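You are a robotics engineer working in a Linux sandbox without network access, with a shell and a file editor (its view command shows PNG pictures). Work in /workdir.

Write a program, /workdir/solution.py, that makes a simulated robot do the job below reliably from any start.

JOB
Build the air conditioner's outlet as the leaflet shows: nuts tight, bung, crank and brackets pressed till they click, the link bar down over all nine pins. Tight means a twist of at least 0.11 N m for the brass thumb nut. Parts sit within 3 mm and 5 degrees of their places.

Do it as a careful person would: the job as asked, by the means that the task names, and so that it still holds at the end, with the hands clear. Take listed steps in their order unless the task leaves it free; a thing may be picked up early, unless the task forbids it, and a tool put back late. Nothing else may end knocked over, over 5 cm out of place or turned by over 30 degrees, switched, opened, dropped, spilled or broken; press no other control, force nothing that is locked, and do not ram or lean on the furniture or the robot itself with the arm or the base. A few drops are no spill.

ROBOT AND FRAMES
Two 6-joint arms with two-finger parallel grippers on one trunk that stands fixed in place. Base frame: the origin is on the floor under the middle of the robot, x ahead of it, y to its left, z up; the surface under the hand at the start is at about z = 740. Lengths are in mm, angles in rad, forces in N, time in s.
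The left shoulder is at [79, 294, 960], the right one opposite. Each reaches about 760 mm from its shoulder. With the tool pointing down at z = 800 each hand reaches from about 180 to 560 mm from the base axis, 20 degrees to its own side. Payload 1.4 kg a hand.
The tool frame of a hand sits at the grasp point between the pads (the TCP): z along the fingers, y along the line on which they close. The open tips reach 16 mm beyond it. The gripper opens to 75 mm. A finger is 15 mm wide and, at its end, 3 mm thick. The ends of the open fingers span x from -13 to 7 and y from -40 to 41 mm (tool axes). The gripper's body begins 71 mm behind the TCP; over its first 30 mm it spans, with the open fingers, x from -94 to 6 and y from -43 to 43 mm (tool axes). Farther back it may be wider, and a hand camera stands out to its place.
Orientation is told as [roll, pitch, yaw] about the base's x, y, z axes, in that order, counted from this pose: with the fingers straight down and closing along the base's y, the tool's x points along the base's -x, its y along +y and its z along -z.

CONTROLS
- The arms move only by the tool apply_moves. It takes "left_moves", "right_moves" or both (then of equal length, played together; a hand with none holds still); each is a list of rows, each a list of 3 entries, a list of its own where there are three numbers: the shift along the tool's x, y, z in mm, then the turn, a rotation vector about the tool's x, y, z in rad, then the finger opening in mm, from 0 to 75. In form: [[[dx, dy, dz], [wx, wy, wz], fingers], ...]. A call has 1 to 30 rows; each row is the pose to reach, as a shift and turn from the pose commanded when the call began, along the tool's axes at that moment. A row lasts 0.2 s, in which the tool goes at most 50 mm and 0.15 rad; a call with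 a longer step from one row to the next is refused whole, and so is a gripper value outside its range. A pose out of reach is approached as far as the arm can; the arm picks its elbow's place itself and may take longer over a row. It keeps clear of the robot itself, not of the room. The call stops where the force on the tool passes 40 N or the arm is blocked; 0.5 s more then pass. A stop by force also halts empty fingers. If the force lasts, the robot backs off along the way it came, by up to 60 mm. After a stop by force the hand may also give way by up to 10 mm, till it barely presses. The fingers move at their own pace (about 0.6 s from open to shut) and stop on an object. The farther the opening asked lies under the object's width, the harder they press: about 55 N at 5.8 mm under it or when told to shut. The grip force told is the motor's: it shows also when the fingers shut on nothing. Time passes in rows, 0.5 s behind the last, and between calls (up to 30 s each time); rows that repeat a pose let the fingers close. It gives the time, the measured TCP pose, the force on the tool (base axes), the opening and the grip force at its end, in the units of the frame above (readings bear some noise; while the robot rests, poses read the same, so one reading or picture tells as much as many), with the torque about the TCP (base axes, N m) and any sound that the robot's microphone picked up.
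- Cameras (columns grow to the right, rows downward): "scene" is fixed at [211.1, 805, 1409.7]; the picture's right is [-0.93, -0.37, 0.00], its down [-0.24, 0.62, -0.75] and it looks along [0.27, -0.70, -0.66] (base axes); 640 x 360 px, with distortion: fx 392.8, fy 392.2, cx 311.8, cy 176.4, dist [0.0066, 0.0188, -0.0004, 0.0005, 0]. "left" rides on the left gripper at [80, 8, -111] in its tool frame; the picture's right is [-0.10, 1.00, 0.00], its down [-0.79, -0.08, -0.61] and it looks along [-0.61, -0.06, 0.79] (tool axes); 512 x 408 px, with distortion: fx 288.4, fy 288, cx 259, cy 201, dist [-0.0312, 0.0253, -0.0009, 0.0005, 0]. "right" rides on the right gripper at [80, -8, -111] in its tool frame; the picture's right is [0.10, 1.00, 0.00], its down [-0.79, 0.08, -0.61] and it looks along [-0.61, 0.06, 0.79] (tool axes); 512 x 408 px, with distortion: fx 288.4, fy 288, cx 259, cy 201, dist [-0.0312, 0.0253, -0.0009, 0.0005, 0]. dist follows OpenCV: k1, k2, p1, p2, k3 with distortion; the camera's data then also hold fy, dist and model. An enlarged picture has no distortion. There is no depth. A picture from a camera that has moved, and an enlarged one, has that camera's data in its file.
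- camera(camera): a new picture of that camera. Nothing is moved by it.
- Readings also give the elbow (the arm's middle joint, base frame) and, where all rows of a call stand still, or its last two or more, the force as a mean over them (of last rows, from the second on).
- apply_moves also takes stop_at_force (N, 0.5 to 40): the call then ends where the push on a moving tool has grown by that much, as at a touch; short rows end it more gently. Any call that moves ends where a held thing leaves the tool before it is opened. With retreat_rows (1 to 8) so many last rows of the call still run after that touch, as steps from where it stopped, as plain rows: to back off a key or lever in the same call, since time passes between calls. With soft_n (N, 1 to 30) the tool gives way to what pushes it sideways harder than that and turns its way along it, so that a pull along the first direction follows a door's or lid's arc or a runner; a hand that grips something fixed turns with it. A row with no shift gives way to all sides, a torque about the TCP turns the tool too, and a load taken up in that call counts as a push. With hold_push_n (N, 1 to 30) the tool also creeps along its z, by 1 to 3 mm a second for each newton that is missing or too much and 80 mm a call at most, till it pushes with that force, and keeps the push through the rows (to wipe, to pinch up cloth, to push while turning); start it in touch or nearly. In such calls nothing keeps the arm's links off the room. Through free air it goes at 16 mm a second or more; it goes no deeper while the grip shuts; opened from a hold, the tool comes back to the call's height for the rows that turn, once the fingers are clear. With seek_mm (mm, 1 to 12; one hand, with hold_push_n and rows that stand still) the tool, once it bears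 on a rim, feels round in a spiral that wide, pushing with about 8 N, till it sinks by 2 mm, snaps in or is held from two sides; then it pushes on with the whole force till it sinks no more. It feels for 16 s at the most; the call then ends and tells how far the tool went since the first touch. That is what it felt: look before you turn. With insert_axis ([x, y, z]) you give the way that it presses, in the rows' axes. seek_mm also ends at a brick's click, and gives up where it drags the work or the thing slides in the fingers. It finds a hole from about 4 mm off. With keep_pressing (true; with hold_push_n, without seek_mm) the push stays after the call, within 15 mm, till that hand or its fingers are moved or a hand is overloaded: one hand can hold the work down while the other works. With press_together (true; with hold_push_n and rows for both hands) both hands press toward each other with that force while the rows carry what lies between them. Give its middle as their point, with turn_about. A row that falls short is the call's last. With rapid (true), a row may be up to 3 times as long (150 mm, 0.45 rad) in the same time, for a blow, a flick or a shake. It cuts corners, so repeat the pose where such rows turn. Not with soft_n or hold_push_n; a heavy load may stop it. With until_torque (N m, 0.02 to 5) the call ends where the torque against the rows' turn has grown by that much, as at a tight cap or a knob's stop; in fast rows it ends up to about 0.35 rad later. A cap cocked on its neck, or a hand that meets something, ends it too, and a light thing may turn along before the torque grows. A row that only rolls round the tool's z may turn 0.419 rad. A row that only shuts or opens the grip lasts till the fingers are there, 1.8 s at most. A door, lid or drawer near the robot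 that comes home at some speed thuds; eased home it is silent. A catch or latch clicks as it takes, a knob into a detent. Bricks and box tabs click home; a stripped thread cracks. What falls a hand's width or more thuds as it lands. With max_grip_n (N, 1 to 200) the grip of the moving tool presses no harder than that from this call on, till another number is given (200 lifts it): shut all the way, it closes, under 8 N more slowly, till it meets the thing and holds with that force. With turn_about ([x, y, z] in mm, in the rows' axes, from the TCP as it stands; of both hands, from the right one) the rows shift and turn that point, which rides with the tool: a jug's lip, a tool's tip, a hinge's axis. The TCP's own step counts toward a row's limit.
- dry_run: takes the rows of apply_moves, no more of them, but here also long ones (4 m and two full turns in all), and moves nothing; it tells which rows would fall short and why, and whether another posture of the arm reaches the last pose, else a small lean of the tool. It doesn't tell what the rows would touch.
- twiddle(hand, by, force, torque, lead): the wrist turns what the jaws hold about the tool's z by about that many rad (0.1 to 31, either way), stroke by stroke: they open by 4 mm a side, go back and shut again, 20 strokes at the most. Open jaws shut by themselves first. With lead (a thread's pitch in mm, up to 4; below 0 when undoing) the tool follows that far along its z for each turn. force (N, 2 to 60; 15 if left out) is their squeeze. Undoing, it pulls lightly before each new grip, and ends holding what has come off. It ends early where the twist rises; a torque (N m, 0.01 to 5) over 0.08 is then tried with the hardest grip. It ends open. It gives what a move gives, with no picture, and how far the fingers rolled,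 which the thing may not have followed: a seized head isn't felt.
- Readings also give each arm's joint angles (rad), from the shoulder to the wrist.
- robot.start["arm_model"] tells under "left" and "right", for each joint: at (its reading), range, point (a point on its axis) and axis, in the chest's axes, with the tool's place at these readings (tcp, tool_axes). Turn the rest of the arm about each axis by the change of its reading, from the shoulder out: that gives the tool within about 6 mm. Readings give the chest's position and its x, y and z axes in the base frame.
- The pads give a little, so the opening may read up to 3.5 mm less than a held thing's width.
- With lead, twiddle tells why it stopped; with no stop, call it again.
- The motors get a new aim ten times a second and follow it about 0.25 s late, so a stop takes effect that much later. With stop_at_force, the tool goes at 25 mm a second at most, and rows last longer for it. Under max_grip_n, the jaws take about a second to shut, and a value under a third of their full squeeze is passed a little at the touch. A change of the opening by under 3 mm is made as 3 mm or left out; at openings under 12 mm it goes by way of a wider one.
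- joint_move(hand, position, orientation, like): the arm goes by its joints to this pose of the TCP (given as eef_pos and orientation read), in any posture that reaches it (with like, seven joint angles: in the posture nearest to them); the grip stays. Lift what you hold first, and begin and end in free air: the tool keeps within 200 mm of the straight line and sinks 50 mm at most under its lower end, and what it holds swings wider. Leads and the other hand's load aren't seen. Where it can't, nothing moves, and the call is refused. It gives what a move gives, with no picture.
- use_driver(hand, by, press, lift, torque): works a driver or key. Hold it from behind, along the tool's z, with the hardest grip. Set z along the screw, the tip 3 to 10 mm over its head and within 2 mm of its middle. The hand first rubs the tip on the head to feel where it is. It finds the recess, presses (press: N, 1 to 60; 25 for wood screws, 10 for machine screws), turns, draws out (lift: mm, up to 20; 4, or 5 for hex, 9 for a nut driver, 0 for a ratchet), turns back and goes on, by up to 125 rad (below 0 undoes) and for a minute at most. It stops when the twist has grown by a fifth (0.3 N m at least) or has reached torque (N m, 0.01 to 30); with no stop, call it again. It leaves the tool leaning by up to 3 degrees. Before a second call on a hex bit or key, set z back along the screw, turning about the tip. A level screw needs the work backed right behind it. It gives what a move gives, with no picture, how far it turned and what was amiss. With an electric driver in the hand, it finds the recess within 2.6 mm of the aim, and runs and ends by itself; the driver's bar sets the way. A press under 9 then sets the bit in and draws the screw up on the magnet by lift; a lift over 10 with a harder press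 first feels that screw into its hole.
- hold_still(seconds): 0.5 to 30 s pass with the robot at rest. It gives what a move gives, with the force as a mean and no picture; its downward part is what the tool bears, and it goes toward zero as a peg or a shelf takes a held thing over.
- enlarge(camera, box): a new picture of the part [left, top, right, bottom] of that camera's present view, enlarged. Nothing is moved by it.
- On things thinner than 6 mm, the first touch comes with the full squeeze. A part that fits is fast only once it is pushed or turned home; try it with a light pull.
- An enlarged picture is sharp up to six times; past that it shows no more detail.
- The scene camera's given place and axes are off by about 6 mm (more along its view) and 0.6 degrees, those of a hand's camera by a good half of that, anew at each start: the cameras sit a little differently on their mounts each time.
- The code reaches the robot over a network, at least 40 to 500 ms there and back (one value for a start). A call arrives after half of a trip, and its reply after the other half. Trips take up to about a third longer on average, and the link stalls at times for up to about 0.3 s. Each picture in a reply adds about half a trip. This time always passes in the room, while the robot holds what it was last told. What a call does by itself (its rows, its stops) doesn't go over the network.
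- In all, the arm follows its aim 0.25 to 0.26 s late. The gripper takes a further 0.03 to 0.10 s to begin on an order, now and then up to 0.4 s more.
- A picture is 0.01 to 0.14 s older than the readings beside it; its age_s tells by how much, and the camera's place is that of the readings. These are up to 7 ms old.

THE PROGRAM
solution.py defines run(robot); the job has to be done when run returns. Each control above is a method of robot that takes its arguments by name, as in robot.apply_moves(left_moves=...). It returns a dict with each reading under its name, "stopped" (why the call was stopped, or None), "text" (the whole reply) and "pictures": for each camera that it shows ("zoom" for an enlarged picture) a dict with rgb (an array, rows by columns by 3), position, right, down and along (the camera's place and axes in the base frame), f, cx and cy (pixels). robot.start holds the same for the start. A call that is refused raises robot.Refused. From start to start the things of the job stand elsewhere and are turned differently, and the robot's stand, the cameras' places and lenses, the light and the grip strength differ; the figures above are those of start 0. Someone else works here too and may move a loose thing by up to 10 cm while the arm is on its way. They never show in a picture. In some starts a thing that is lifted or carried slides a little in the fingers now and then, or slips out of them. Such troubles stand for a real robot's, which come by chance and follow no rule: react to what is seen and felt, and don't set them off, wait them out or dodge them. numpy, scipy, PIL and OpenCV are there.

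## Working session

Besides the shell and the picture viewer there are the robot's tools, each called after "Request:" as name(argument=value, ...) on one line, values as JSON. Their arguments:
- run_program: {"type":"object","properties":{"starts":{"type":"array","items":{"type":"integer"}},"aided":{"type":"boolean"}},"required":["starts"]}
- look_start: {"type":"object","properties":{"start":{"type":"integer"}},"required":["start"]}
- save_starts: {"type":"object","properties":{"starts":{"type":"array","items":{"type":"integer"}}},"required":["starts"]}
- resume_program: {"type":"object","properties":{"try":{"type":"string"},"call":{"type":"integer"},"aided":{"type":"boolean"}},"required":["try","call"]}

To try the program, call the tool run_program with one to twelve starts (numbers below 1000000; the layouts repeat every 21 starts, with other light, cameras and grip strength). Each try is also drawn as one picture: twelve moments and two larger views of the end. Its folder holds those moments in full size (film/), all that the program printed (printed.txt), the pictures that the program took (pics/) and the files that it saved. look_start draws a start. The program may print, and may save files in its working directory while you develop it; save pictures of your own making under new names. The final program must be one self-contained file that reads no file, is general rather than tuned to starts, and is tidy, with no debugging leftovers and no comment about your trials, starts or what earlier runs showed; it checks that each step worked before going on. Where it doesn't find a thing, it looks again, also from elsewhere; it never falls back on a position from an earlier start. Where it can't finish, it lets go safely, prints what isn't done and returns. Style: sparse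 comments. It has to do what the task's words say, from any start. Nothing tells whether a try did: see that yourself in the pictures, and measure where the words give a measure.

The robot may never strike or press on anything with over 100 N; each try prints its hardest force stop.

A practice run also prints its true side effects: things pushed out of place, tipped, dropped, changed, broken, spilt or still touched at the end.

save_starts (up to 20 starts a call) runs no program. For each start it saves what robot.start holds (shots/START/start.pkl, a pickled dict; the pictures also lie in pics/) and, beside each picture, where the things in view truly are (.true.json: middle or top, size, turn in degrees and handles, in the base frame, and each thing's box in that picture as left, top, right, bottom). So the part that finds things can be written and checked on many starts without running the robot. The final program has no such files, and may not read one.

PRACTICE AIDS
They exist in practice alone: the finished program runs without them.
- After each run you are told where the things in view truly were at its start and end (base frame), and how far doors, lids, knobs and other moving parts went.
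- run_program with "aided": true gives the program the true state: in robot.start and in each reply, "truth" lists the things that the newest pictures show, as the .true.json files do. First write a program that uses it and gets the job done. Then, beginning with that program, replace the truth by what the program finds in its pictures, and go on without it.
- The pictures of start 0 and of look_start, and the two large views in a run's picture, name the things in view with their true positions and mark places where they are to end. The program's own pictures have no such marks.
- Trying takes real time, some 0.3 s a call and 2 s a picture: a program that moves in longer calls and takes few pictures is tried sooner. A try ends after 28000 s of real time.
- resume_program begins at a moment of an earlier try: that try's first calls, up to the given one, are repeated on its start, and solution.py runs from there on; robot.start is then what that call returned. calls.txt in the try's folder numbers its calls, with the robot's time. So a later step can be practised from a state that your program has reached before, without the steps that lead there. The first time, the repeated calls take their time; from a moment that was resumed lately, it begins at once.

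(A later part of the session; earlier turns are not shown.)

```bash
cd /workdir && cat src/see.py; cat src/dbg.py; cat mk.sh build.sh
```

```text
# ---------------------------------------------------------------- pictures and edge models

class View:
    """An undistorted picture; T is where its camera is thought to be."""

    def __init__(self, picture, T):
        img = np.ascontiguousarray(picture['rgb'])
        self.f = vec(picture['f'], picture.get('fy', picture['f']))
        self.c = vec(picture['cx'], picture['cy']) - 0.5
        if picture.get('dist') is not None:
            K = np.array([[self.f[0], 0, self.c[0]], [0, self.f[1], self.c[1]], [0, 0, 1]])
            mx, my = cv2.initUndistortRectifyMap(K, np.array(picture['dist'], float), None, K,
                                                 img.shape[1::-1], cv2.CV_32FC1)
            img = cv2.remap(img, mx, my, cv2.INTER_CUBIC, borderMode=cv2.BORDER_REPLICATE)
        self.raw = img
        self.img = cv2.GaussianBlur(img.astype(np.float32), (0, 0), 0.8)
        self.h, self.w = img.shape[:2]
        self.T = T
        self.blocked = np.zeros((self.h, self.w), bool)
        self.colours = self.load = self._grain = None

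    def grain(self):
        """The edges' directions as doubled angles, nearly regardless of their contrast."""
        if self._grain is None:
            gx, gy = (cv2.Sobel(self.img, cv2.CV_32F, *d, scale=1 / 8) for d in ((1, 0), (0, 1)))
            xx, yy, xy = (gx * gx).mean(2), (gy * gy).mean(2), (gx * gy).mean(2)
            self._grain = np.dstack([xx - yy, 2 * xy]) / (xx + yy + 9)[..., None]
        return self._grain * ~self.blocked[..., None]

    def window(self, middle, half, size):
        """The geometry of a square cut from the picture and scaled to size, and its pixels here."""
        cut, scale = copy.copy(self), size / (2 * half)
        cut.f, cut.c, cut.w, cut.h = self.f * scale, (self.c - middle + half) * scale, size, size
        return cut, np.stack(np.meshgrid(*[np.arange(size)] * 2), -1) / scale + middle - half

    def pixels(self, local):
        return local[..., :2] / np.maximum(local[..., 2:], 1.0) * self.f + self.c

    def project(self, pts):
        return self.pixels(apply(inv(self.T), pts))

    def on_plane(self, uv, z):
        d = (np.asarray(uv, float) - self.c) / self.f
        d = np.concatenate([d, np.ones(d.shape[:-1] + (1,))], -1) @ self.T[:3, :3].T
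        return self.T[:3, 3] + d * ((z - self.T[2, 3]) / np.minimum(d[..., 2:], -0.02))

    def free(self, uv, margin=2):
        ok = ((uv > margin) & (uv < vec(self.w, self.h) - 1 - margin)).all(-1)
        i = np.where(ok[..., None], uv + 0.5, 0).astype(int)
        return ok & ~self.blocked[i[..., 1], i[..., 0]]


def sample(img, uv):
    uv = uv.astype(np.float32)
    return cv2.remap(img, uv[..., 0], uv[..., 1], cv2.INTER_LINEAR, borderMode=cv2.BORDER_REPLICATE)


def circle(r, n=24, at=(0, 0)):
    a = np.arange(n) * 2 * math.pi / n
    return np.stack([np.cos(a), np.sin(a)], 1) * r + at


def oblong(x0, x1, y0, y1, r=0.0):
    if r == 0:
        return np.array([[x1, y1], [x0, y1], [x0, y0], [x1, y0]], float)
    mids = [(x1 - r, y1 - r), (x0 + r, y1 - r), (x0 + r, y0 + r), (x1 - r, y0 + r)]
    a = np.arange(5) * math.pi / 8
    return np.concatenate([np.stack([np.cos(a + k * math.pi / 2), np.sin(a + k * math.pi / 2)], 1) * r + m
                           for k, m in enumerate(mids)])


def level(outline, z):
    return np.column_stack([outline, np.full(len(outline), float(z))])


def slab(outline, z0, z1):
    return [level(outline, z0), level(outline, z1)]


def block(x0, x1, y0, y1, z0, z1, r=0.0):
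    return slab(oblong(x0, x1, y0, y1, r), z0, z1)


def turned(profile, at=(0, 0), n=24):
    return [level(circle(r, n, at), z) for r, z in profile]


def rod(r, z0, z1, at=(0, 0)):
    return turned([(r, z0), (r, z1)], at)


def moved(T, rings):
    return [apply(T, r) for r in rings]


class Shape:
    """Convex solids, each a stack of rings, and the rims of holes in them."""

    def __init__(self, solids, holes=(), step=2.0):
        self.solids = solids
        self.hulls = []
        edges = []
        for rings in solids:
            rings = np.array(rings)
            nxt = np.roll(rings, -1, 1)
            side = np.cross(nxt[1:] - rings[:-1], rings[1:] - nxt[:-1])
            side /= np.linalg.norm(side, axis=2, keepdims=True) + 1e-12
            top = unit(np.cross(rings[-1], nxt[-1]).sum(0))
            foot = -unit(np.cross(rings[0], nxt[0]).sum(0))
            n = rings.shape[1]
            faces = np.concatenate([np.tile(foot, (1, n, 1)), side, np.tile(top, (1, n, 1))])
            normals = np.vstack([side.reshape(-1, 3), top, foot])
            self.hulls.append((normals, (rings.reshape(-1, 3) @ normals.T).max(0)))
            for a, b, n1, n2 in ((rings, nxt, faces[:-1], faces[1:]),
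                                 (rings[:-1], rings[1:], side, np.roll(side, 1, 1))):
                e = np.concatenate([a, b, n1, n2], 2).reshape(-1, 12)
                edges.append(np.column_stack([e, np.zeros(len(e))]))
        for rim in holes:
            nxt = np.roll(rim, -1, 0)
            n = np.tile(unit(np.cross(rim, nxt).sum(0)), (len(rim), 1))
            edges.append(np.column_stack([rim, nxt, n, n, np.ones(len(rim))]))
        self.edges = E = np.vstack(edges)
        length = np.linalg.norm(E[:, 3:6] - E[:, :3], axis=1)
        count = np.where(length > 0.15, np.ceil(length / step), 0).astype(int)
        self.of = k = np.repeat(np.arange(len(E)), count)
        self.at = (np.arange(len(k)) - np.repeat(np.cumsum(count) - count, count) + 0.5) / count[k]
        self.tangent = (E[k, 3:6] - E[k, :3]) / length[k, None]
        self.points = E[k, :3] + self.at[:, None] * (E[k, 3:6] - E[k, :3])
        self.length = length[k] / count[k]
        self.n1, self.n2, self.rim = E[k, 6:9], E[k, 9:12], E[k, 12] > 0
        self.crease = (self.n1 * self.n2).sum(1) < 0.85
        self.corners = np.vstack([np.vstack(r) for r in solids])

    def keep(self, which):
        for name in ('of', 'at', 'tangent', 'points', 'length', 'n1', 'n2', 'rim', 'crease'):
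            setattr(self, name, getattr(self, name)[which])

    def hides(self, pts, eye, skin=0.12):
        hidden = np.zeros(len(pts), bool)
        for normals, offsets in self.hulls:
            a = pts @ normals.T - offsets + skin
            b = eye @ normals.T - offsets + skin
            t = a / np.where(np.abs(a - b) < 1e-9, 1e-9, a - b)
            enter = np.where(a > 0, np.where(b > 0, 2, t), 0).max(1)
            leave = np.where((b > 0) & (a <= 0), t, 1).min(1)
            hidden |= enter < leave
        return hidden

    def seen(self, eye, outline=False):
        """The edge points that show from eye."""
        ray = eye - self.points
        f1, f2 = (self.n1 * ray).sum(1) > 0, (self.n2 * ray).sum(1) > 0
        k = np.flatnonzero((f1 != f2) | (f1 & (self.rim | (self.crease & (not outline)))))
        out = (self.n1[k] + self.n2[k]) * 0.15
        return k[~self.hides(self.points[k] + out, eye)], f1 != f2


def disc(r):
    return cv2.getStructuringElement(cv2.MORPH_ELLIPSE, (2 * int(r) + 1,) * 2)


def silhouette(solids, view, T, grow=0, floor=-1e9):
    m = np.zeros((view.h, view.w), np.uint8)
    C = inv(view.T)
    for rings in solids:
        local = apply(C, np.maximum(apply(T, np.vstack(rings)), (-1e9, -1e9, floor)))
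        if local[:, 2].min() > 10:
            uv = np.clip(view.pixels(local), -8000, 8000)
            cv2.fillConvexPoly(m, cv2.convexHull(np.round(uv * 16).astype(np.int32)), 1, shift=4)
    return (cv2.dilate(m, disc(grow)) if grow else m) > 0


def edge_points(shape, view, T, outline=False, screens=()):
    """Visible edge points with their pixels and outward normals in the picture."""
    C = inv(view.T) @ T
    eye = inv(C)[:3, 3]
    k, contour = shape.seen(eye, outline)
    P = apply(C, shape.points[k])
    uv = view.pixels(P)
    keep = view.free(uv) & (P[:, 2] > 30)
    for other, To in screens:
        if keep.any():
            keep[keep] = ~other.hides(apply(inv(To) @ T, shape.points[k[keep]]),
                                      apply(inv(To), view.T[:3, 3]), -0.6)
    k, P, uv = k[keep], P[keep], uv[keep]
    t = view.pixels(P + 0.1 * shape.tangent[k] @ C[:3, :3].T) - uv
    size = np.linalg.norm(t, axis=1) + 1e-9
    n = np.stack([t[:, 1], -t[:, 0]], 1) / size[:, None]
    out = np.where(shape.rim[k, None], np.cross(shape.tangent[k], shape.n1[k]), shape.n1[k] + shape.n2[k])
    n *= np.where(((view.pixels(P + 0.1 * out @ C[:3, :3].T) - uv) * n).sum(1) < 0, -1, 1)[:, None]
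    return k, uv, n, size * 10 * shape.length[k], contour[k]


def edge_search(img, uv, n, reach, sign):
    """Offset along n to the likeliest edge, and its strength; sign > 0 asks for darker inside."""
    s = np.arange(-math.ceil(reach) - 2, math.ceil(reach) + 3.0)
    t = np.stack([-n[:, 1], n[:, 0]], 1)
    line = uv[:, None] + s[None, :, None] * n[:, None]
    prof = sum(sample(img, line + d * t[:, None]) for d in (-1.2, 0, 1.2)).reshape(len(uv), len(s), -1) / 3
    g = (prof[:, 2:] - prof[:, :-2]) / 2
    mag = np.sqrt((g * g).mean(2))
    mag = np.where(g.sum(2) * sign[:, None] < 0, 0, mag)
    mid = mag[:, 1:-1]
    peak = (mid >= mag[:, :-2]) & (mid > mag[:, 2:])
    worth = peak * mid / (mid + 6.0) * np.exp(-0.5 * (s[2:-2] / (0.7 * reach)) ** 2)
    j = worth.argmax(1)
    i = np.arange(len(uv))
    a, b, c = mag[i, j], mag[i, j + 1], mag[i, j + 2]
    return s[j + 2] + np.clip(0.5 * (a - c) / np.minimum(a - 2 * b + c, -1e-6), -0.5, 0.5), b * (worth[i, j] > 0)


class Fit:
    """A pose with its covariance (in the pivot's axes) and the share of edges that agree."""

    def __init__(self, T, cov, score, amount):
        self.T, self.cov, self.score, self.amount = T, cov, score, amount


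def fit(shape, views, T0, sigma, pivot=None, reaches=(12, 8, 5, 3, 2), outline=False, dark=0,
        screens=(), start=None):
    """Refines T0 on the pictures' edges; sigma is how far it may be off, in the pivot's axes."""
    P = np.eye(4) if pivot is None else pivot
    sigma = np.asarray(sigma, float)
    prior = np.diag(1 / (sigma * vec(1, 1, 1, DEG, DEG, DEG)) ** 2) if sigma.ndim == 1 else np.linalg.inv(sigma)
    T, H, score, amount = (T0 if start is None else start), prior, 0.0, 0.0
    pts = apply(inv(P), shape.points)
    for reach in reaches:
        found = []
        for view in views:
            k, uv, n, length, contour = edge_points(shape, view, T, outline, screens)
            if len(k):
                sign = np.where(shape.rim[k], 1 if dark <= 0 else -1, dark * contour)
                d, g = edge_search(view.img, uv, n, reach, sign)
                found.append((view, k, uv + d[:, None] * n, n, np.minimum(length / 6, 1), g, contour | shape.rim[k]))
        if not found:
            return Fit(T, np.linalg.inv(prior), 0.0, 0.0)
        for spread in (0.6 * reach, 0.4 * reach, 0.25 * reach):
            H, b = prior.copy(), -prior @ log(inv(T0 @ P) @ T @ P)
            agree = amount = 0.0
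            for view, k, target, n, share, g, sure in found:
                C = inv(view.T) @ T @ P
                X = apply(C, pts[k])
                r = ((target - view.pixels(X)) * n).sum(1)
                a = n * view.f / X[:, 2:]
                a = np.column_stack([a, -(a * X[:, :2]).sum(1) / X[:, 2]]) @ C[:3, :3]
                J = np.column_stack([a, np.cross(pts[k], a)])
                w = share * g * g / (g * g + 9) / (1 + (r / spread) ** 2) ** 2 / max(spread, 0.7) ** 2
                H += J.T @ (J * w[:, None])
                b += J.T @ (w * r)
                agree += (share * sure * (np.abs(r) < 1.5) * (g > 1.5)).sum()
                amount += (share * sure).sum()
            T = T @ P @ exp(np.linalg.solve(H, b)) @ inv(P)
            score = agree / max(amount, 1e-6)
    return Fit(T, np.linalg.inv(H), score, amount)


def slides(view, uv, n, weight, spread, blur):
    """The shifts in the picture at which these edges find most of their like."""
    far = int(min(3.5 * math.sqrt(np.linalg.eigvalsh(spread)[1]), 200))
    grain = np.pad(cv2.GaussianBlur(view.grain(), (0, 0), blur), ((far, far), (far, far), (0, 0)))
    corner = np.round(uv).astype(int)
    angle = np.column_stack([n[:, 0] ** 2 - n[:, 1] ** 2, 2 * n[:, 0] * n[:, 1]])
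    lo = corner.min(0)
    stencil = np.zeros(tuple(np.ptp(corner, axis=0)[::-1] + 1) + (2,), np.float32)
    np.add.at(stencil, tuple((corner - lo).T[::-1]), angle * (weight / weight.sum())[:, None])
    window = grain[lo[1]:lo[1] + len(stencil) + 2 * far, lo[0]:lo[0] + stencil.shape[1] + 2 * far]
    worth = cv2.matchTemplate(np.ascontiguousarray(window, np.float32), stencil, cv2.TM_CCORR)
    d = np.stack(np.meshgrid(*[np.arange(-far, far + 1.0)] * 2), -1)
    worth *= np.exp(-np.einsum('abi,ij,abj->ab', d, np.linalg.inv(spread), d) / 40).astype(np.float32)
    peaks = np.argwhere((worth == cv2.dilate(worth, disc(4))) & (worth >= 0.6 * worth.max()))
    return [d[p] for p in sorted(map(tuple, peaks), key=lambda p: -worth[p])[:4]]


def locate(shape, view, T, cov, pivot, tint=None, **how):
    """Like fit, but searches as far as cov allows; tint marks the pixels of the shape's colour."""
    def edges(T):
        return edge_points(shape, view, T, how.get('outline', False), how.get('screens', ()))

    def worth(found):
        share = 1.0
        if tint is not None:
            k, uv, n, length, contour = edges(found.T)
            if contour.any():
                inner = (uv - 2.5 * n)[None, contour]
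                share = 0.5 + 0.5 * np.average(sample(tint.astype(np.float32), inner)[0], weights=length[contour] + 1e-6)
        return found.score * found.amount ** 0.3 * share

    best, most = Fit(T, cov, 0.0, 0.0), 0.0
    draws = np.random.default_rng(0).standard_normal((4, 6)) @ np.linalg.cholesky(cov).T
    for draw in [np.zeros(6)] + [s * d for d in draws for s in (1, -1)]:
        guess = T @ pivot @ exp(draw) @ inv(pivot)
        k, uv, n, length, contour = edges(guess)
        if len(k) < 8:
            break
        C = inv(view.T) @ guess @ pivot
        pts = apply(inv(pivot), shape.points[k])
        A = np.stack([(view.pixels(apply(C @ exp(d), pts)) - uv) / d.sum() for d in np.diag(0.01 * MM_DEG)], 2)
        mean = A.mean(0)
        spread = mean @ cov @ mean.T + np.eye(2)
        rest = math.sqrt(np.einsum('pik,kl,pil->p', A - mean, cov, A - mean).mean())
        reach = min(max(2.0 * rest + 2.5, 4.0), 22.0)
        reaches = [reach] + [r for r in (15, 10, 7, 4.5) if r < 0.8 * reach] + [3, 2]
        shifts = []
        if spread.trace() > 4:
            shifts = slides(view, uv, n, length * np.where(contour | shape.rim[k], 1, 0.4), spread, min(1 + 0.6 * rest, 6))
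        for d in shifts + [np.zeros(2)] * all(np.hypot(*d) > 3 for d in shifts):
            start = guess @ pivot @ exp(cov @ mean.T @ np.linalg.solve(spread, d)) @ inv(pivot)
            found = fit(shape, [view], T, cov, pivot, reaches, start=start, **how)
            found.worth = worth(found)
            if found.worth > most:
                best, most = found, found.worth
        if best.score > 0.88 or rest < 3:
            break
    return best


# ---- debug
import time as _time, traceback as _tb, pickle as _pk
np.set_printoptions(precision=1,suppress=True,linewidth=200)
_OUT=open('out.txt','w'); _N=dict(pic=0,t=0,call=0,job=None); _print=print
def say(*a): _print('%4.0f c%d'%(_N['t'],_N['call']),*a,file=_OUT,flush=True)
def print(*a): say('PRINT',*a); _print(*a)
def _p(T): return '%s y%.0f t%.0f'%(T[:3,3],heading(T)/DEG,tilt(T)/DEG)
def _wrap(cls,name,before=None,after=None):
    f=getattr(cls,name)
    def g(*a,**k):
        if before: before(*a,**k)
        r=f(*a,**k)
        if after: after(r,*a,**k)
        return r
    setattr(cls,name,g)
def _note(r,arm,reply):
    _N['t']=reply['time']; _N['call']+=reply is not arm.robot.start
    ex=[l[:150] for l in reply['text'].split('\n') if not l.startswith(('left_','right_','chest','time','left joints','right joints','stops so far')) and reply is not arm.robot.start]
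    if ex or _N.get('press'): say('    !',arm.hand[0],'F',arm.force,'M',np.array(reply[arm.hand+'_ft_torque']).round(2).tolist(),'z%.1f'%arm.pose()[2,3],'w',arm.width,*ex)
_wrap(Arm,'note',None,_note)
def _look(v,arm,*a,**k): _N['pic']+=1; _N['call']+=1; v.n=_N['pic']; v.items=[]
_wrap(Arm,'look',None,_look)
def _snap(v):
    im=(255*(v.raw[:,:,::-1]/255.)**.75).astype(np.uint8)
    for uv,good in v.items:
        for p in uv[::2]: cv2.circle(im,tuple(np.round(p*8).astype(int)),5,(0,255,0) if good else (0,0,255),-1,cv2.LINE_AA,3)
    cv2.putText(im,str(v.n),(4,400),0,.6,(0,255,255),1); cv2.imwrite('v%03d.jpg'%v.n,im,[cv2.IMWRITE_JPEG_QUALITY,80])
def _see(f,S,v,t,least=.55):
    if _N.get('quiet') or least==0: return
    T=v.T@inv(S.belief.mount(v.hand))@t.T if t.held else t.T
    v.items.append((edge_points(t.kind.shape,v,T,screens=() if t.held else S.screens(v,t,T))[1],f.good)); _snap(v)
    say('    v%d'%v.n,'held' if t.held else 'see',t.kind.name,'%.2f/%d s%.0f'%(f.score,f.amount,f.surprise),f.update[2]/MM_DEG,'' if f.good else 'BAD')
_wrap(Scene,'see',None,_see)
def _study(r,S,V):
    _N['quiet']=0
    for t in S.things: say('  thing',t.kind.name,_p(t.T),'w%.2f'%t.worth)
_wrap(Scene,'study',lambda *a:_N.update(quiet=1),_study)
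_wrap(Scene,'examine',None,lambda r,S,v,t:say('  examine',t.kind.name,r,_p(t.T),'w%.2f'%t.worth))
_wrap(Scene,'forget',lambda S,t:say('  forget',t.kind.name,_p(t.T)))
_wrap(Belief,'match_fingers',None,lambda r,B,h,V:say('fingers',h,r,B.x[B.part(h,B.MOUNT)]/MM_DEG))
_wrap(Job,'fit',lambda J,t:say('FIT',t.kind.name,t.seat[:3,3],'cpu%.0f'%_time.process_time()),lambda r,J,t:say('FITTED',t.kind.name,r,'base',_p(J.scene.base.T)))
_wrap(Job,'carry',lambda J,t,l:say(' carry',t.kind.name,l.hand,'w%.1f cost%.1f'%(l.width,l.cost),'from',_p(t.T@l.G),'to',_p(J.planner.world(l.site)@l.onto@l.G),l.site.anchor.kind.name if l.site.anchor else 'table'))
_wrap(Job,'place',lambda J,a,s,o:say(' place w',a.width,a.reply[a.hand+'_grip_force']),lambda r,J,a,s,o:say(' placed F',a.force))
_wrap(Job,'pick',None,lambda r,J,a,t,l:say(' picked inhand',log(t.T@l.G)/MM_DEG))
_wrap(Arm,'trim',lambda a:say('      trim',(a.read-a.sent)[:3,3],'%.1f'%(gap(a.read,a.sent)[1]/DEG)))
_wrap(Job,'read_seat',None,lambda r,J,a,t,g:say(' measure',t.kind.name,*([None] if r is None else (r[:3,3],Rotation.from_matrix(r[:3,:3]).as_euler('zyx',True)[::-1])),'ray',unit(apply(inv(J.scene.base.T)@a.pose(),(80,0,-111))-g[:3,3])*10,'base',J.scene.base.T[:2,3],'%.1f'%(heading(J.scene.base.T)/DEG)))
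_wrap(Planner,'stroke',None,lambda r,*a:say(' stroke',r))
_wrap(Arm,'press',lambda *a:_N.update(press=1),lambda *a:_N.update(press=0))
_misfit=misfit
def misfit(k,T,g):
    r=_misfit(k,T,g); say('   misfit',np.array(r),(T-g)[:2,3],'F',[a.force for a in _N['job'].arms.values() if a.held]); return r
_play=Arm.play
def _pl(a,poses,opening=None,**how):
    r=_play(a,poses,opening,**how)
    if 'until_torque' in how: say('   turn',how,r,len(poses),'F',a.force,'M',a.reply[a.hand+'_ft_torque'],'w',a.width,a.reply[a.hand+'_grip_force'],'yaw%.0f'%(heading(a.pose()@DOWN)/DEG))
    return r
Arm.play=_pl
def run(robot):
    global TASKS
    J=_N['job']=Job(robot)
    only=ONLY(robot.start) if 'ONLY' in globals() else None
    if only: TASKS=[Task(k,z,e) for k,zs,e in [STEPS[i] for i in only] for z in zs]
    try: J.run()
    except Exception: say(_tb.format_exc()); _print(_tb.format_exc()[-300:])
    say('END cpu%.0f'%_time.process_time())
#!/bin/bash
# ./mk.sh "{start:[steps]}"  -> debug build
python - "$1" <<'P'
import pickle,sys
only=eval(sys.argv[1] or '{}')
tab=[(pickle.load(open(f'/workdir/shots/{s%21}/start.pkl','rb')),v) for s,v in only.items()]
tab=[(st['left_eef_pos']+st['right_eef_pos'],v) for st,v in tab]
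src=''.join(open(f'/workdir/src/{f}.py').read() for f in 'kin see parts belief arm scene plan job dbg'.split())
if tab: src+=f"\ndef ONLY(st):\n    d,v=min(((np.abs(np.array(p)-(list(st['left_eef_pos'])+list(st['right_eef_pos']))).max(),v) for p,v in {tab}),key=lambda x:x[0])\n    return v if d<12 else None\n"
open('/workdir/solution.py','w').write(src)
P
python -m pyflakes solution.py 2>/dev/null; python -c "import ast;ast.parse(open('/workdir/solution.py').read())"
#!/bin/bash
cd /workdir/src; cat $(for f in "$@"; do echo $f.py; done) > ../solution.py
```

```bash
cd /workdir && cat mock.py; cat t_plan.py
```

```text
"""python mock.py start [steps] [trouble]: crude stand-in for the robot, to shake out logic errors"""
import sys,os,pickle
os.environ['OMP_NUM_THREADS']='1'
START=int(sys.argv[1]); STEPSEL=eval(sys.argv[2]) if len(sys.argv)>2 else None; TROUBLE=float(sys.argv[3]) if len(sys.argv)>3 else 0
sys.argv=sys.argv[:1]
import t_plan
S0=t_plan.scene(START%21 if START%21<20 else 0); LAY=[(t.kind.name,t.T) for t in S0.things]; OUTL=S0.outline
d=f'/tmp/mock{START}'; os.system(f'rm -rf {d}'); os.makedirs(d); os.chdir(d)
exec(compile(''.join(open(f'/workdir/src/{f}.py').read() for f in 'kin see parts belief arm scene plan job dbg'.split()),'all.py','exec'))
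open('all.py','w').write(''.join(open(f'/workdir/src/{f}.py').read() for f in 'kin see parts belief arm scene plan job dbg'.split()))
cv2.setNumThreads(1)
RGB={PALE:(215,215,212),DARK:(34,34,36),WOOD:(150,105,62),BRASS:(190,150,45),ORANGE:(230,110,20),RED:(190,30,30),BLUE:(30,90,190)}
def ONLY(st): return STEPSEL
class Mock:
    class Refused(Exception): pass
    def __init__(s):
        s.rng=np.random.default_rng(START); st=pickle.load(open(f'/workdir/shots/{START%21}/start.pkl','rb')); K={k.name:k for k in KINDS}
        s.things=[Thing(K[n],T) for n,T in LAY]; s.base=[t for t in s.things if t.kind is BASE][0]
        s.base.T=shift(*s.base.T[:2,3],740)@rot_z(heading(s.base.T))
        s.B=Belief(st); s.B.x=s.B.x+.7*np.linalg.cholesky(s.B.P+1e-14*np.eye(84))@s.rng.standard_normal(84)
        for h in SIDE: s.B.x[s.B.part(h,Belief.LOCAL)]=0
        s.T={h:read_pose(h,st) for h in SIDE}; s.op={h:75. for h in SIDE}; s.held={h:None for h in SIDE}; s.F={h:np.zeros(3) for h in SIDE}; s.t=0; s.pic0=st['pictures']; s.cmd=dict(s.T)
        s.start=dict(s.reply(),pictures=st['pictures'])
    def true(s,h): return s.T[h]@s.B.error(h,joints(h,s.T[h]))
    def reply(s,stopped=None,extra=''):
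        r=dict(time=s.t,stopped=stopped,text='time'+extra)
        for h in SIDE:
            q=joints(h,s.T[h]); g=-SIDE[h]
            r.update({h+'_eef_pos':s.T[h][:3,3].tolist(),h+'_orientation':Rotation.from_matrix((s.T[h]@DOWN)[:3,:3]).as_euler('xyz').tolist(),h+'_force':s.F[h].tolist(),h+'_ft_torque':[0,0,0],h+'_opening':s.op[h],h+'_grip_force':0,h+'_joint angles':[g*q[0],q[1],0,q[2],q[3],g*q[4]+math.pi/2,g*q[5]]})
        return r
    def seat(s,t):
        for k,seats,e in STEPS0:
            for z in seats:
                if k is t.kind and np.linalg.norm((t.T-s.base.T@z)[:2,3])<2.5: return s.base.T@z
    def floor(s,t):
        z=s.seat(t)
        if z is not None: return z[2,3]-t.T[2,3]+getattr(t,'up',{NUT:5.8,BUNG:3,CRANK:3,BRACKET:3}.get(t.kind,0))
        if t.kind in(BAR,LOUVRE): return 758-t.T[2,3]
        f=740
        for b in s.things:
            if b.kind in BOARDS:
                p=apply(inv(b.T),t.middle() if t.T[2,2]<.9 else t.T[:3,3])
                if (np.abs(p)<b.kind.high)[:2].all(): f=740+min([BOARDS[b.kind]]+[z for x,y,r,z in HOLLOWS.get(b.kind,()) if math.hypot(p[0]-x,p[1]-y)<r])
        return f-apply(t.T,t.kind.shape.corners)[:,2].min()
    def apply_moves(s,left_moves=None,right_moves=None,until_torque=None,**k):
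        h='left' if left_moves else 'right'; rows=left_moves or right_moves; assert 0<len(rows)<=30; A=s.cmd[h]; prev=A; s.t+=.7; extra=''
        for d,w,op in rows:
            T=A@exp(np.r_[d,w]); g=gap(prev,T); assert g[0]<=50 and g[1]<=.15 and 0<=op<=75,('refused',g); prev=T; s.t+=.2
            q=joints(h,T); s.cmd[h]=T; old=s.true(h); s.T[h]=forward(h,np.clip(q,Q_LOW,Q_HIGH)); s.F[h]=np.zeros(3); t=s.held[h]
            if gap(s.T[h],T)[0]>2: say('MOCK short',gap(s.T[h],T)); s.cmd[h]=s.T[h]
            if t:
                t.T=s.true(h)@t.G; pen=s.floor(t)
                if t.kind is NUT and s.seat(t) is not None and pen>-1 and until_torque:
                    t.up=getattr(t,'up',5.8)+wrap(heading(s.true(h))-heading(old))/2/math.pi
                    if t.up<0: t.up=0; return s.reply('torque','\nstopped: torque')
                elif pen>0:
                    s.F[h]=vec(0,0,pen*5); t.T=raised(t.T,pen); s.T[h]=raised(s.T[h],pen*.5)
                    if pen>4 and t.kind in CLICKING and s.seat(t) is not None and not hasattr(t,'up'): t.up=0; extra='\nheard: snap'
                elif pen<-30 and s.rng.random()<TROUBLE/100:
                    if s.rng.random()<.5: say('MOCK slide'); t.G=exp(vec(1,0,1,0,.04,0)*s.rng.normal(size=6))@t.G
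                    else:
                        say('MOCK drop'); t.T=shift(*t.T[:2,3],800)@rot_z(s.rng.random()*6)@t.kind.rests[min(1,len(t.kind.rests)-1)] if t.kind in SMALL else t.T; t.T=raised(t.T,s.floor(t)); s.held[h]=None; s.op[h]=0; return s.reply('left','\nstopped: the thing left')
            if t and op>s.op[h]+1: t.T=raised(t.T,s.floor(t)); s.held[h]=t=None
            if not t:
                if op<s.op[h]:
                    for c in s.things:
                        if c.kind in HOLDS and np.linalg.norm(c.middle()-s.true(h)[:3,3])<c.kind.radius+20:
                            p=apply(inv(s.true(h))@c.T,c.kind.shape.points); p=p[(np.abs(p[:,1])<s.op[h]/2+1)&(p[:,2]<15.5)&(p[:,2]>-11)&(p[:,0]<7)&(p[:,0]>np.interp(p[:,2],(-11,16),(-26,-5)))]
                            if len(p) and np.ptp(p[:,1])>op: c.G=shift(y=-(p[:,1].max()+p[:,1].min())/2)@inv(s.true(h))@c.T; c.T=s.true(h)@c.G; s.held[h]=c; op=np.ptp(p[:,1])-1.6; break
                    if s.held[h] is None and op<30 and TROUBLE==0 and op==0: say('MOCK shut on nothing')
                s.op[h]=op
        if not s.held[h] and s.rng.random()<TROUBLE/60:
            c=min((c for c in s.things if c.kind in SMALL and s.seat(c) is None),key=lambda c:gap(c.T,s.T[h])[0],default=None)
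            if c and 90<gap(c.T,s.T[h])[0]<250: a=s.rng.random()*6.3; c.T=shift(70*math.cos(a),70*math.sin(a))@c.T; c.T=raised(c.T,s.floor(c)); say('MOCK moved',c.kind.name,c.T[:3,3])
        return s.reply(None,extra)
    def camera(s,camera): return dict(pictures={camera:s.render(camera,(0,0,512,408))})
    def enlarge(s,camera,box): return dict(pictures={'zoom':s.render(camera,box)})
    def render(s,h,box):
        p0=s.pic0[h]; k=512/(box[2]-box[0]); f=p0['f']*k; c=(vec(p0['cx'],p0['cy'])-box[:2])*k; W=s.true(h); C=inv(W@s.B.mount(h)); im=np.full((816,1024,3),120,np.uint8)
        def poly(P,col):
            if P[:,2].min()<8:
                out=[]
                for a,b in zip(P,np.roll(P,-1,0)):
                    if a[2]>=8: out.append(a)
                    if (a[2]>=8)!=(b[2]>=8): out.append(a+(b-a)*(8-a[2])/(b[2]-a[2]))
                P=np.array(out)
            if len(P)>2: cv2.fillConvexPoly(im,np.int32(np.clip(((P[:,:2]/P[:,2:]*f+c)*2-.5),-6e4,6e4)*8),col,cv2.LINE_8,3)
        def solid(rings,T,col):
            R=apply(C@T,np.array(rings)); mid=R.mean((0,1))
            u=R[...,:2]/np.maximum(R[...,2:],8)*f+c
            if (u.max((0,1))<0).any() or (u.min((0,1))>(512,408)).any(): return
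            N=np.roll(R,-1,1); faces=[R[0],R[-1]]+list(np.stack([R[:-1],N[:-1],N[1:],R[1:]],2).reshape(-1,4,3))
            for P in faces:
                n=np.cross(P[len(P)//2]-P[0],P[-len(P)//4]-P[len(P)//4]); n=unit(n)*np.sign(n@(P.mean(0)-mid))
                if n@P[0]<0: poly(P,[x*(.72+.28*(C[:3,:3].T@n)@vec(-.3,.3,.9)) for x in col])
        poly(apply(C,level(OUTL,740)),(85,120,100)); eye=inv(C)[:3,3]; items=[]
        for t in s.things:
            for i,r in enumerate(t.kind.shape.solids):
                m=apply(t.T,np.mean(r,(0,1))); low=t.kind is LEAFLET or t.kind in BOARDS and (i==0 or np.ptp(np.array(r)[...,:2],axis=(0,1)).max()>25)
                items.append((m[2]-1e3*low,r,t.T,RGB[t.kind.colour],None))
            if t.kind.shape.rim.any():
                E=t.kind.shape.edges; E=E[E[:,12]>0]; a=0
                for b in range(len(E)):
                    if np.allclose(E[b,3:6],E[a,:3]):
                        if (t.T[:3,:3]@E[a,6:9])@(eye-t.T[:3,3])>0: items.append((apply(t.T,E[a,:3])[2]+.1-1e3*(t.kind in BOARDS and len(E[a:b])!=19),None,t.T,[x*.4 for x in RGB[t.kind.colour]],E[a:b+1,:3]))
                        a=min(b+1,len(E)-1)
        items+=[(3000,r,np.eye(4),(25,25,25),None) for r in BEAM]+[(2000+i,r,W,(22,22,24),None) for i,r in enumerate(gripper_solids(s.op[h])[:6])]
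        for z,r,T,col,hole in sorted(items,key=lambda i:i[0]): solid(r,T,col) if hole is None else poly(apply(C@T,hole),col)
        im=cv2.resize(im,(512,408),interpolation=cv2.INTER_AREA)+s.rng.normal(0,1.5,(408,512,3)); R=s.T[h]@s.B.told[h]
        return dict(rgb=np.clip(im,0,255).astype(np.uint8),position=R[:3,3],right=R[:3,0],down=R[:3,1],along=R[:3,2],f=f,cx=c[0],cy=c[1])
STEPS0=STEPS
R=Mock(); run(R)
say('TRUE',[(t.kind.name,(log(inv(R.seat(t))@t.T)/MM_DEG).round(1).tolist()) for t in R.things if R.seat(t) is not None])
from off import *
def scene(s):
    B=Belief(startof(runof(s))); S=Scene(B); K={k.name:k for k in KINDS}
    for n,T in pickle.load(open(f'v/scene{s}.pkl','rb')):
        if n in K: t=Thing(K[n],T); S.things.append(t); B.put(t,T,(1,)*6)
        else: setattr(S,n,T)
    for t in S.things:
        if t.kind in SMALL and abs(t.T[2,2])>.98: t.T=shift(*t.T[:3,3])@rot_z(heading(t.T))@(np.eye(4) if t.T[2,2]>0 else rot_x(math.pi))
        if t.kind in SMALL:
            r=min(t.kind.rests,key=lambda r:np.linalg.norm(r[2,:3]-upright(t.kind,t.T)[2,:3])); t.T=upright(t.kind,t.T); d=t.T@inv(r); t.T=pose(d[:3,3])@rot_z(heading(d))@r
            low=apply(t.T,t.kind.shape.corners)[:,2].min(); fl=min((f for f,_ in S.floors(t.middle())),key=lambda f:abs(f-low)); t.T=raised(t.T,fl-low)
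        if t.kind in(BAR,LOUVRE): t.T=shift(*t.T[:2,3],758)@rot_z(heading(t.T))
    S.base=S.all(BASE)[0]; return S
def tilt(T): return math.acos(min(1,-T[2,2]))/DEG
def one(s):
    S=scene(s); P=Planner(S); P.grips=GR; out=[]; t0=time.time()
    for kind,seats,entry in STEPS:
        for i,seat in enumerate(seats):
            goal=Site(seat,S.base,entry,0); L=S.loose(kind)
            if not L: out.append(kind.name+' NONE'); continue
            c=[P.leg(t,goal,detours=False) for t in L] if len(L)>1 else [None]
            t=min(zip(L,c),key=lambda tc:(tc[1].cost if tc[1] else 99+gap(tc[0].T,P.world(goal))[0]))[0]; txt=kind.name[:3]+':'
            for n in range(5):
                leg=P.leg(t,goal,seats[i+1:])
                if leg is None:
                    rel=P.relief(t); txt+='FAIL(%s%s@%s)'%('pick'*int(P.prices(rel,kind,upright(kind,t.T))[0].min()==np.inf),'place'*int(P.prices(rel,kind,P.world(goal))[0].min()==np.inf),t.T[:3,3].round()); break
                A=t.T@leg.G; t.T=P.world(leg.site)@leg.onto; txt+='%s%.0f/%.0f%s '%(leg.hand[0],tilt(A),tilt(t.T@leg.G),'p' if kind is VANE and leg.width>4 or kind is BAR and leg.width>20 else '')
                if leg.site is goal: break
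            t.seat=seat; out.append(txt.strip().replace(' ',','))
    return f'{s} {time.time()-t0:.0f}s '+' '.join(out)
t0=time.time(); GR={k:Grips(k) for k in HOLDS}
if __name__=='__main__':
    print(time.time()-t0,len(CLOUD),{k.name:len(g.G) for k,g in GR.items()})
    from multiprocessing import Pool
    cv2.setNumThreads(1)
    for r in Pool(2).imap(one,[int(a) for a in sys.argv[1:]] or range(20)): print(r,flush=True)
```

```bash
cd /workdir && sed -i 's/for r in BEAM\]/for r in BEAM.solids]/' mock.py && (timeout 560 python mock.py 18 "[0,1,2,3]" > /tmp/m18.log 2>&1 & timeout 560 python mock.py 1 "[4,6,7,8]" > /tmp/m1.log 2>&1; wait); tail -5 /tmp/m18.log /tmp/m1.log; grep -v "^ *[0-9]* c[0-9]*     " /tmp/mock18/out.txt | cut -c1-170 | tail -60
```

```text
 689 c458 FITTED nut True base [474.6  99.8 739.9] y-90 t0
 689 c458 FIT nut [184.   13.   23.3] cpu187
 694 c462   examine nut True [ 308.5 -284.7  740. ] y-0 t0 w1.56
 694 c462  carry nut right w19.8 cost2.8 from [ 309.5 -284.7  762.3] y180 t0 to [486.4 -85.3 785.5] y105 t0 base
 705 c472  picked inhand [-0.  -0.   0.  -0.  -0.   0.1]
 705 c472  place w 18.20547369974151 0
 712 c478    misfit [ 0.1 -0.1] [-0.  -0.1] F [array([0., 0., 0.])]
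 714 c480    misfit [ 0.2 10.9] [0.1 0.2] F [array([0., 0., 0.])]
 717 c481  placed F [0.  0.  7.5]
 720 c485  measure nut [183.9  13.   29.2] [ 0.   0.1 15. ] ray [-4.1 -1.1  9.1] base [474.3  99.9] -90.4
 720 c485    misfit [0.1 5.9] [-0.1  0. ] F []
 720 c485  stroke ('right', 0, array([0. , 0. , 8.5]), np.float64(120.0), np.float64(-60.0))
 728 c489  measure nut [184.3  13.2  29.3] [ 0. -0. -0.] ray [4.  2.3 8.9] base [474.4  99.7] -90.4
 731 c492  measure nut [184.3  13.2  29.3] [-0.1 -0.  -0. ] ray [4.5 2.7 8.5] base [474.3  99.6] -90.4
 737 c494    turn {'until_torque': 0.09} True 26 F [0. 0. 0.] M [0, 0, 0] w 18.202939633859707 0 yaw-60
 746 c499  measure nut [184.5  13.   28.8] [-0.  -0.1 -0. ] ray [4.5 2.7 8.5] base [474.3  99.6] -90.4
 753 c501    turn {'until_torque': 0.09} True 26 F [0. 0. 0.] M [0, 0, 0] w 18.209067228084677 0 yaw-60
 761 c506  measure nut [184.4  13.   28.3] [-0.1  0.1 -0. ] ray [4.5 2.7 8.5] base [474.3  99.7] -90.4
 768 c508    turn {'until_torque': 0.09} True 26 F [0. 0. 0.] M [0, 0, 0] w 18.20381244940375 0 yaw-60
 776 c513  measure nut [184.5  13.   27.8] [-0.  -0.1 -0. ] ray [4.5 2.7 8.5] base [474.3  99.7] -90.4
 783 c515    turn {'until_torque': 0.09} True 26 F [0. 0. 0.] M [0, 0, 0] w 18.210073274809595 0 yaw-60
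 791 c520  measure nut [184.4  13.   27.4] [-0.   0.1 -0. ] ray [4.5 2.7 8.5] base [474.3  99.7] -90.4
 798 c522    turn {'until_torque': 0.09} True 26 F [0. 0. 0.] M [0, 0, 0] w 18.203461409543547 0 yaw-60
 806 c527  measure nut [184.6  13.1  26.8] [-0.1 -0.1 -0. ] ray [4.5 2.7 8.5] base [474.3  99.8] -90.4
 813 c529    turn {'until_torque': 0.09} True 26 F [0. 0. 0.] M [0, 0, 0] w 18.209777713801984 0 yaw-60
 821 c534  measure nut [184.4  12.9  26.4] [-0.1  0.  -0. ] ray [4.5 2.7 8.5] base [474.3  99.8] -90.4
 828 c536    turn {'until_torque': 0.09} True 26 F [0. 0. 0.] M [0, 0, 0] w 18.202743932418258 0 yaw-60
 836 c541  measure nut [184.5  13.   25.8] [-0.  -0.1 -0. ] ray [4.5 2.7 8.5] base [474.3  99.8] -90.4
 843 c543    turn {'until_torque': 0.09} True 26 F [0. 0. 0.] M [0, 0, 0] w 18.210149600662334 0 yaw-60
 851 c548  measure nut [184.3  12.9  25.3] [-0.   0.1  0. ] ray [4.5 2.7 8.5] base [474.3  99.8] -90.4
 858 c550    turn {'until_torque': 0.09} True 26 F [0. 0. 0.] M [0, 0, 0] w 18.20341127803318 0 yaw-60
 867 c555  measure nut [184.5  13.   24.8] [-0.  -0.1 -0. ] ray [4.5 2.7 8.5] base [474.3  99.8] -90.4
 873 c557    turn {'until_torque': 0.09} True 26 F [0. 0. 0.] M [0, 0, 0] w 18.21028985541983 0 yaw-60
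 882 c562  measure nut [184.4  13.   24.4] [-0.   0.1  0. ] ray [4.5 2.7 8.5] base [474.3  99.8] -90.4
 888 c564    turn {'until_torque': 0.09} True 26 F [0. 0. 0.] M [0, 0, 0] w 18.203992065653665 0 yaw-60
 897 c569  measure nut [184.5  13.   23.9] [-0.  -0.1 -0. ] ray [4.5 2.7 8.5] base [474.3  99.9] -90.4
 902 c571    turn {'until_torque': 0.09} False 26 F [0. 0. 0.] M [0, 0, 0] w 18.210383948954117 0 yaw9
 903 c573    turn {'until_torque': 0.2} False 24 F [0. 0. 0.] M [0, 0, 0] w 18.210383948954117 0 yaw7
 906 c577  measure nut [184.3  12.4  23.6] [ 0. -0. -0.] ray [ 0.6 -4.5  8.9] base [474.8 100.2] -90.4
 906 c577 FITTED nut True base [474.8 100.2 739.9] y-90 t0
 906 c577 FIT crank [158.   13.   25.6] cpu196
 906 c577 Traceback (most recent call last):
  File "all.py", line 2299, in run
    try: J.run()
         ~~~~~^^
  File "all.py", line 2228, in run
    if not self.fit(task):
           ~~~~~~~~^^^^^^
  File "all.py", line 2248, in g
    r=f(*a,**k)
  File "all.py", line 2191, in fit
    goal = Site(self.target(task), self.scene.base, task.entry, 0)
                ~~~~~~~~~~~^^^^^^
  File "all.py", line 2164, in target
    if task.kind is CRANK and self.scene.all(MOTOR)[0].seat is not None:
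                              ~~~~~~~~~~~~~~~~~~~~~^^^
IndexError: list index out of range

 906 c577 END cpu196
 906 c577 TRUE [('motor', [-0.2, -0.0, 0.0, -0.3, 0.1, -0.1]), ('nut', [0.3, -0.4, 0.0, -0.0, 0.1, 82.4]), ('nut', [-0.0, 0.2, 0.0, -0.2, 0.2, 82.6])]tail: option used in invalid context -- 5
```

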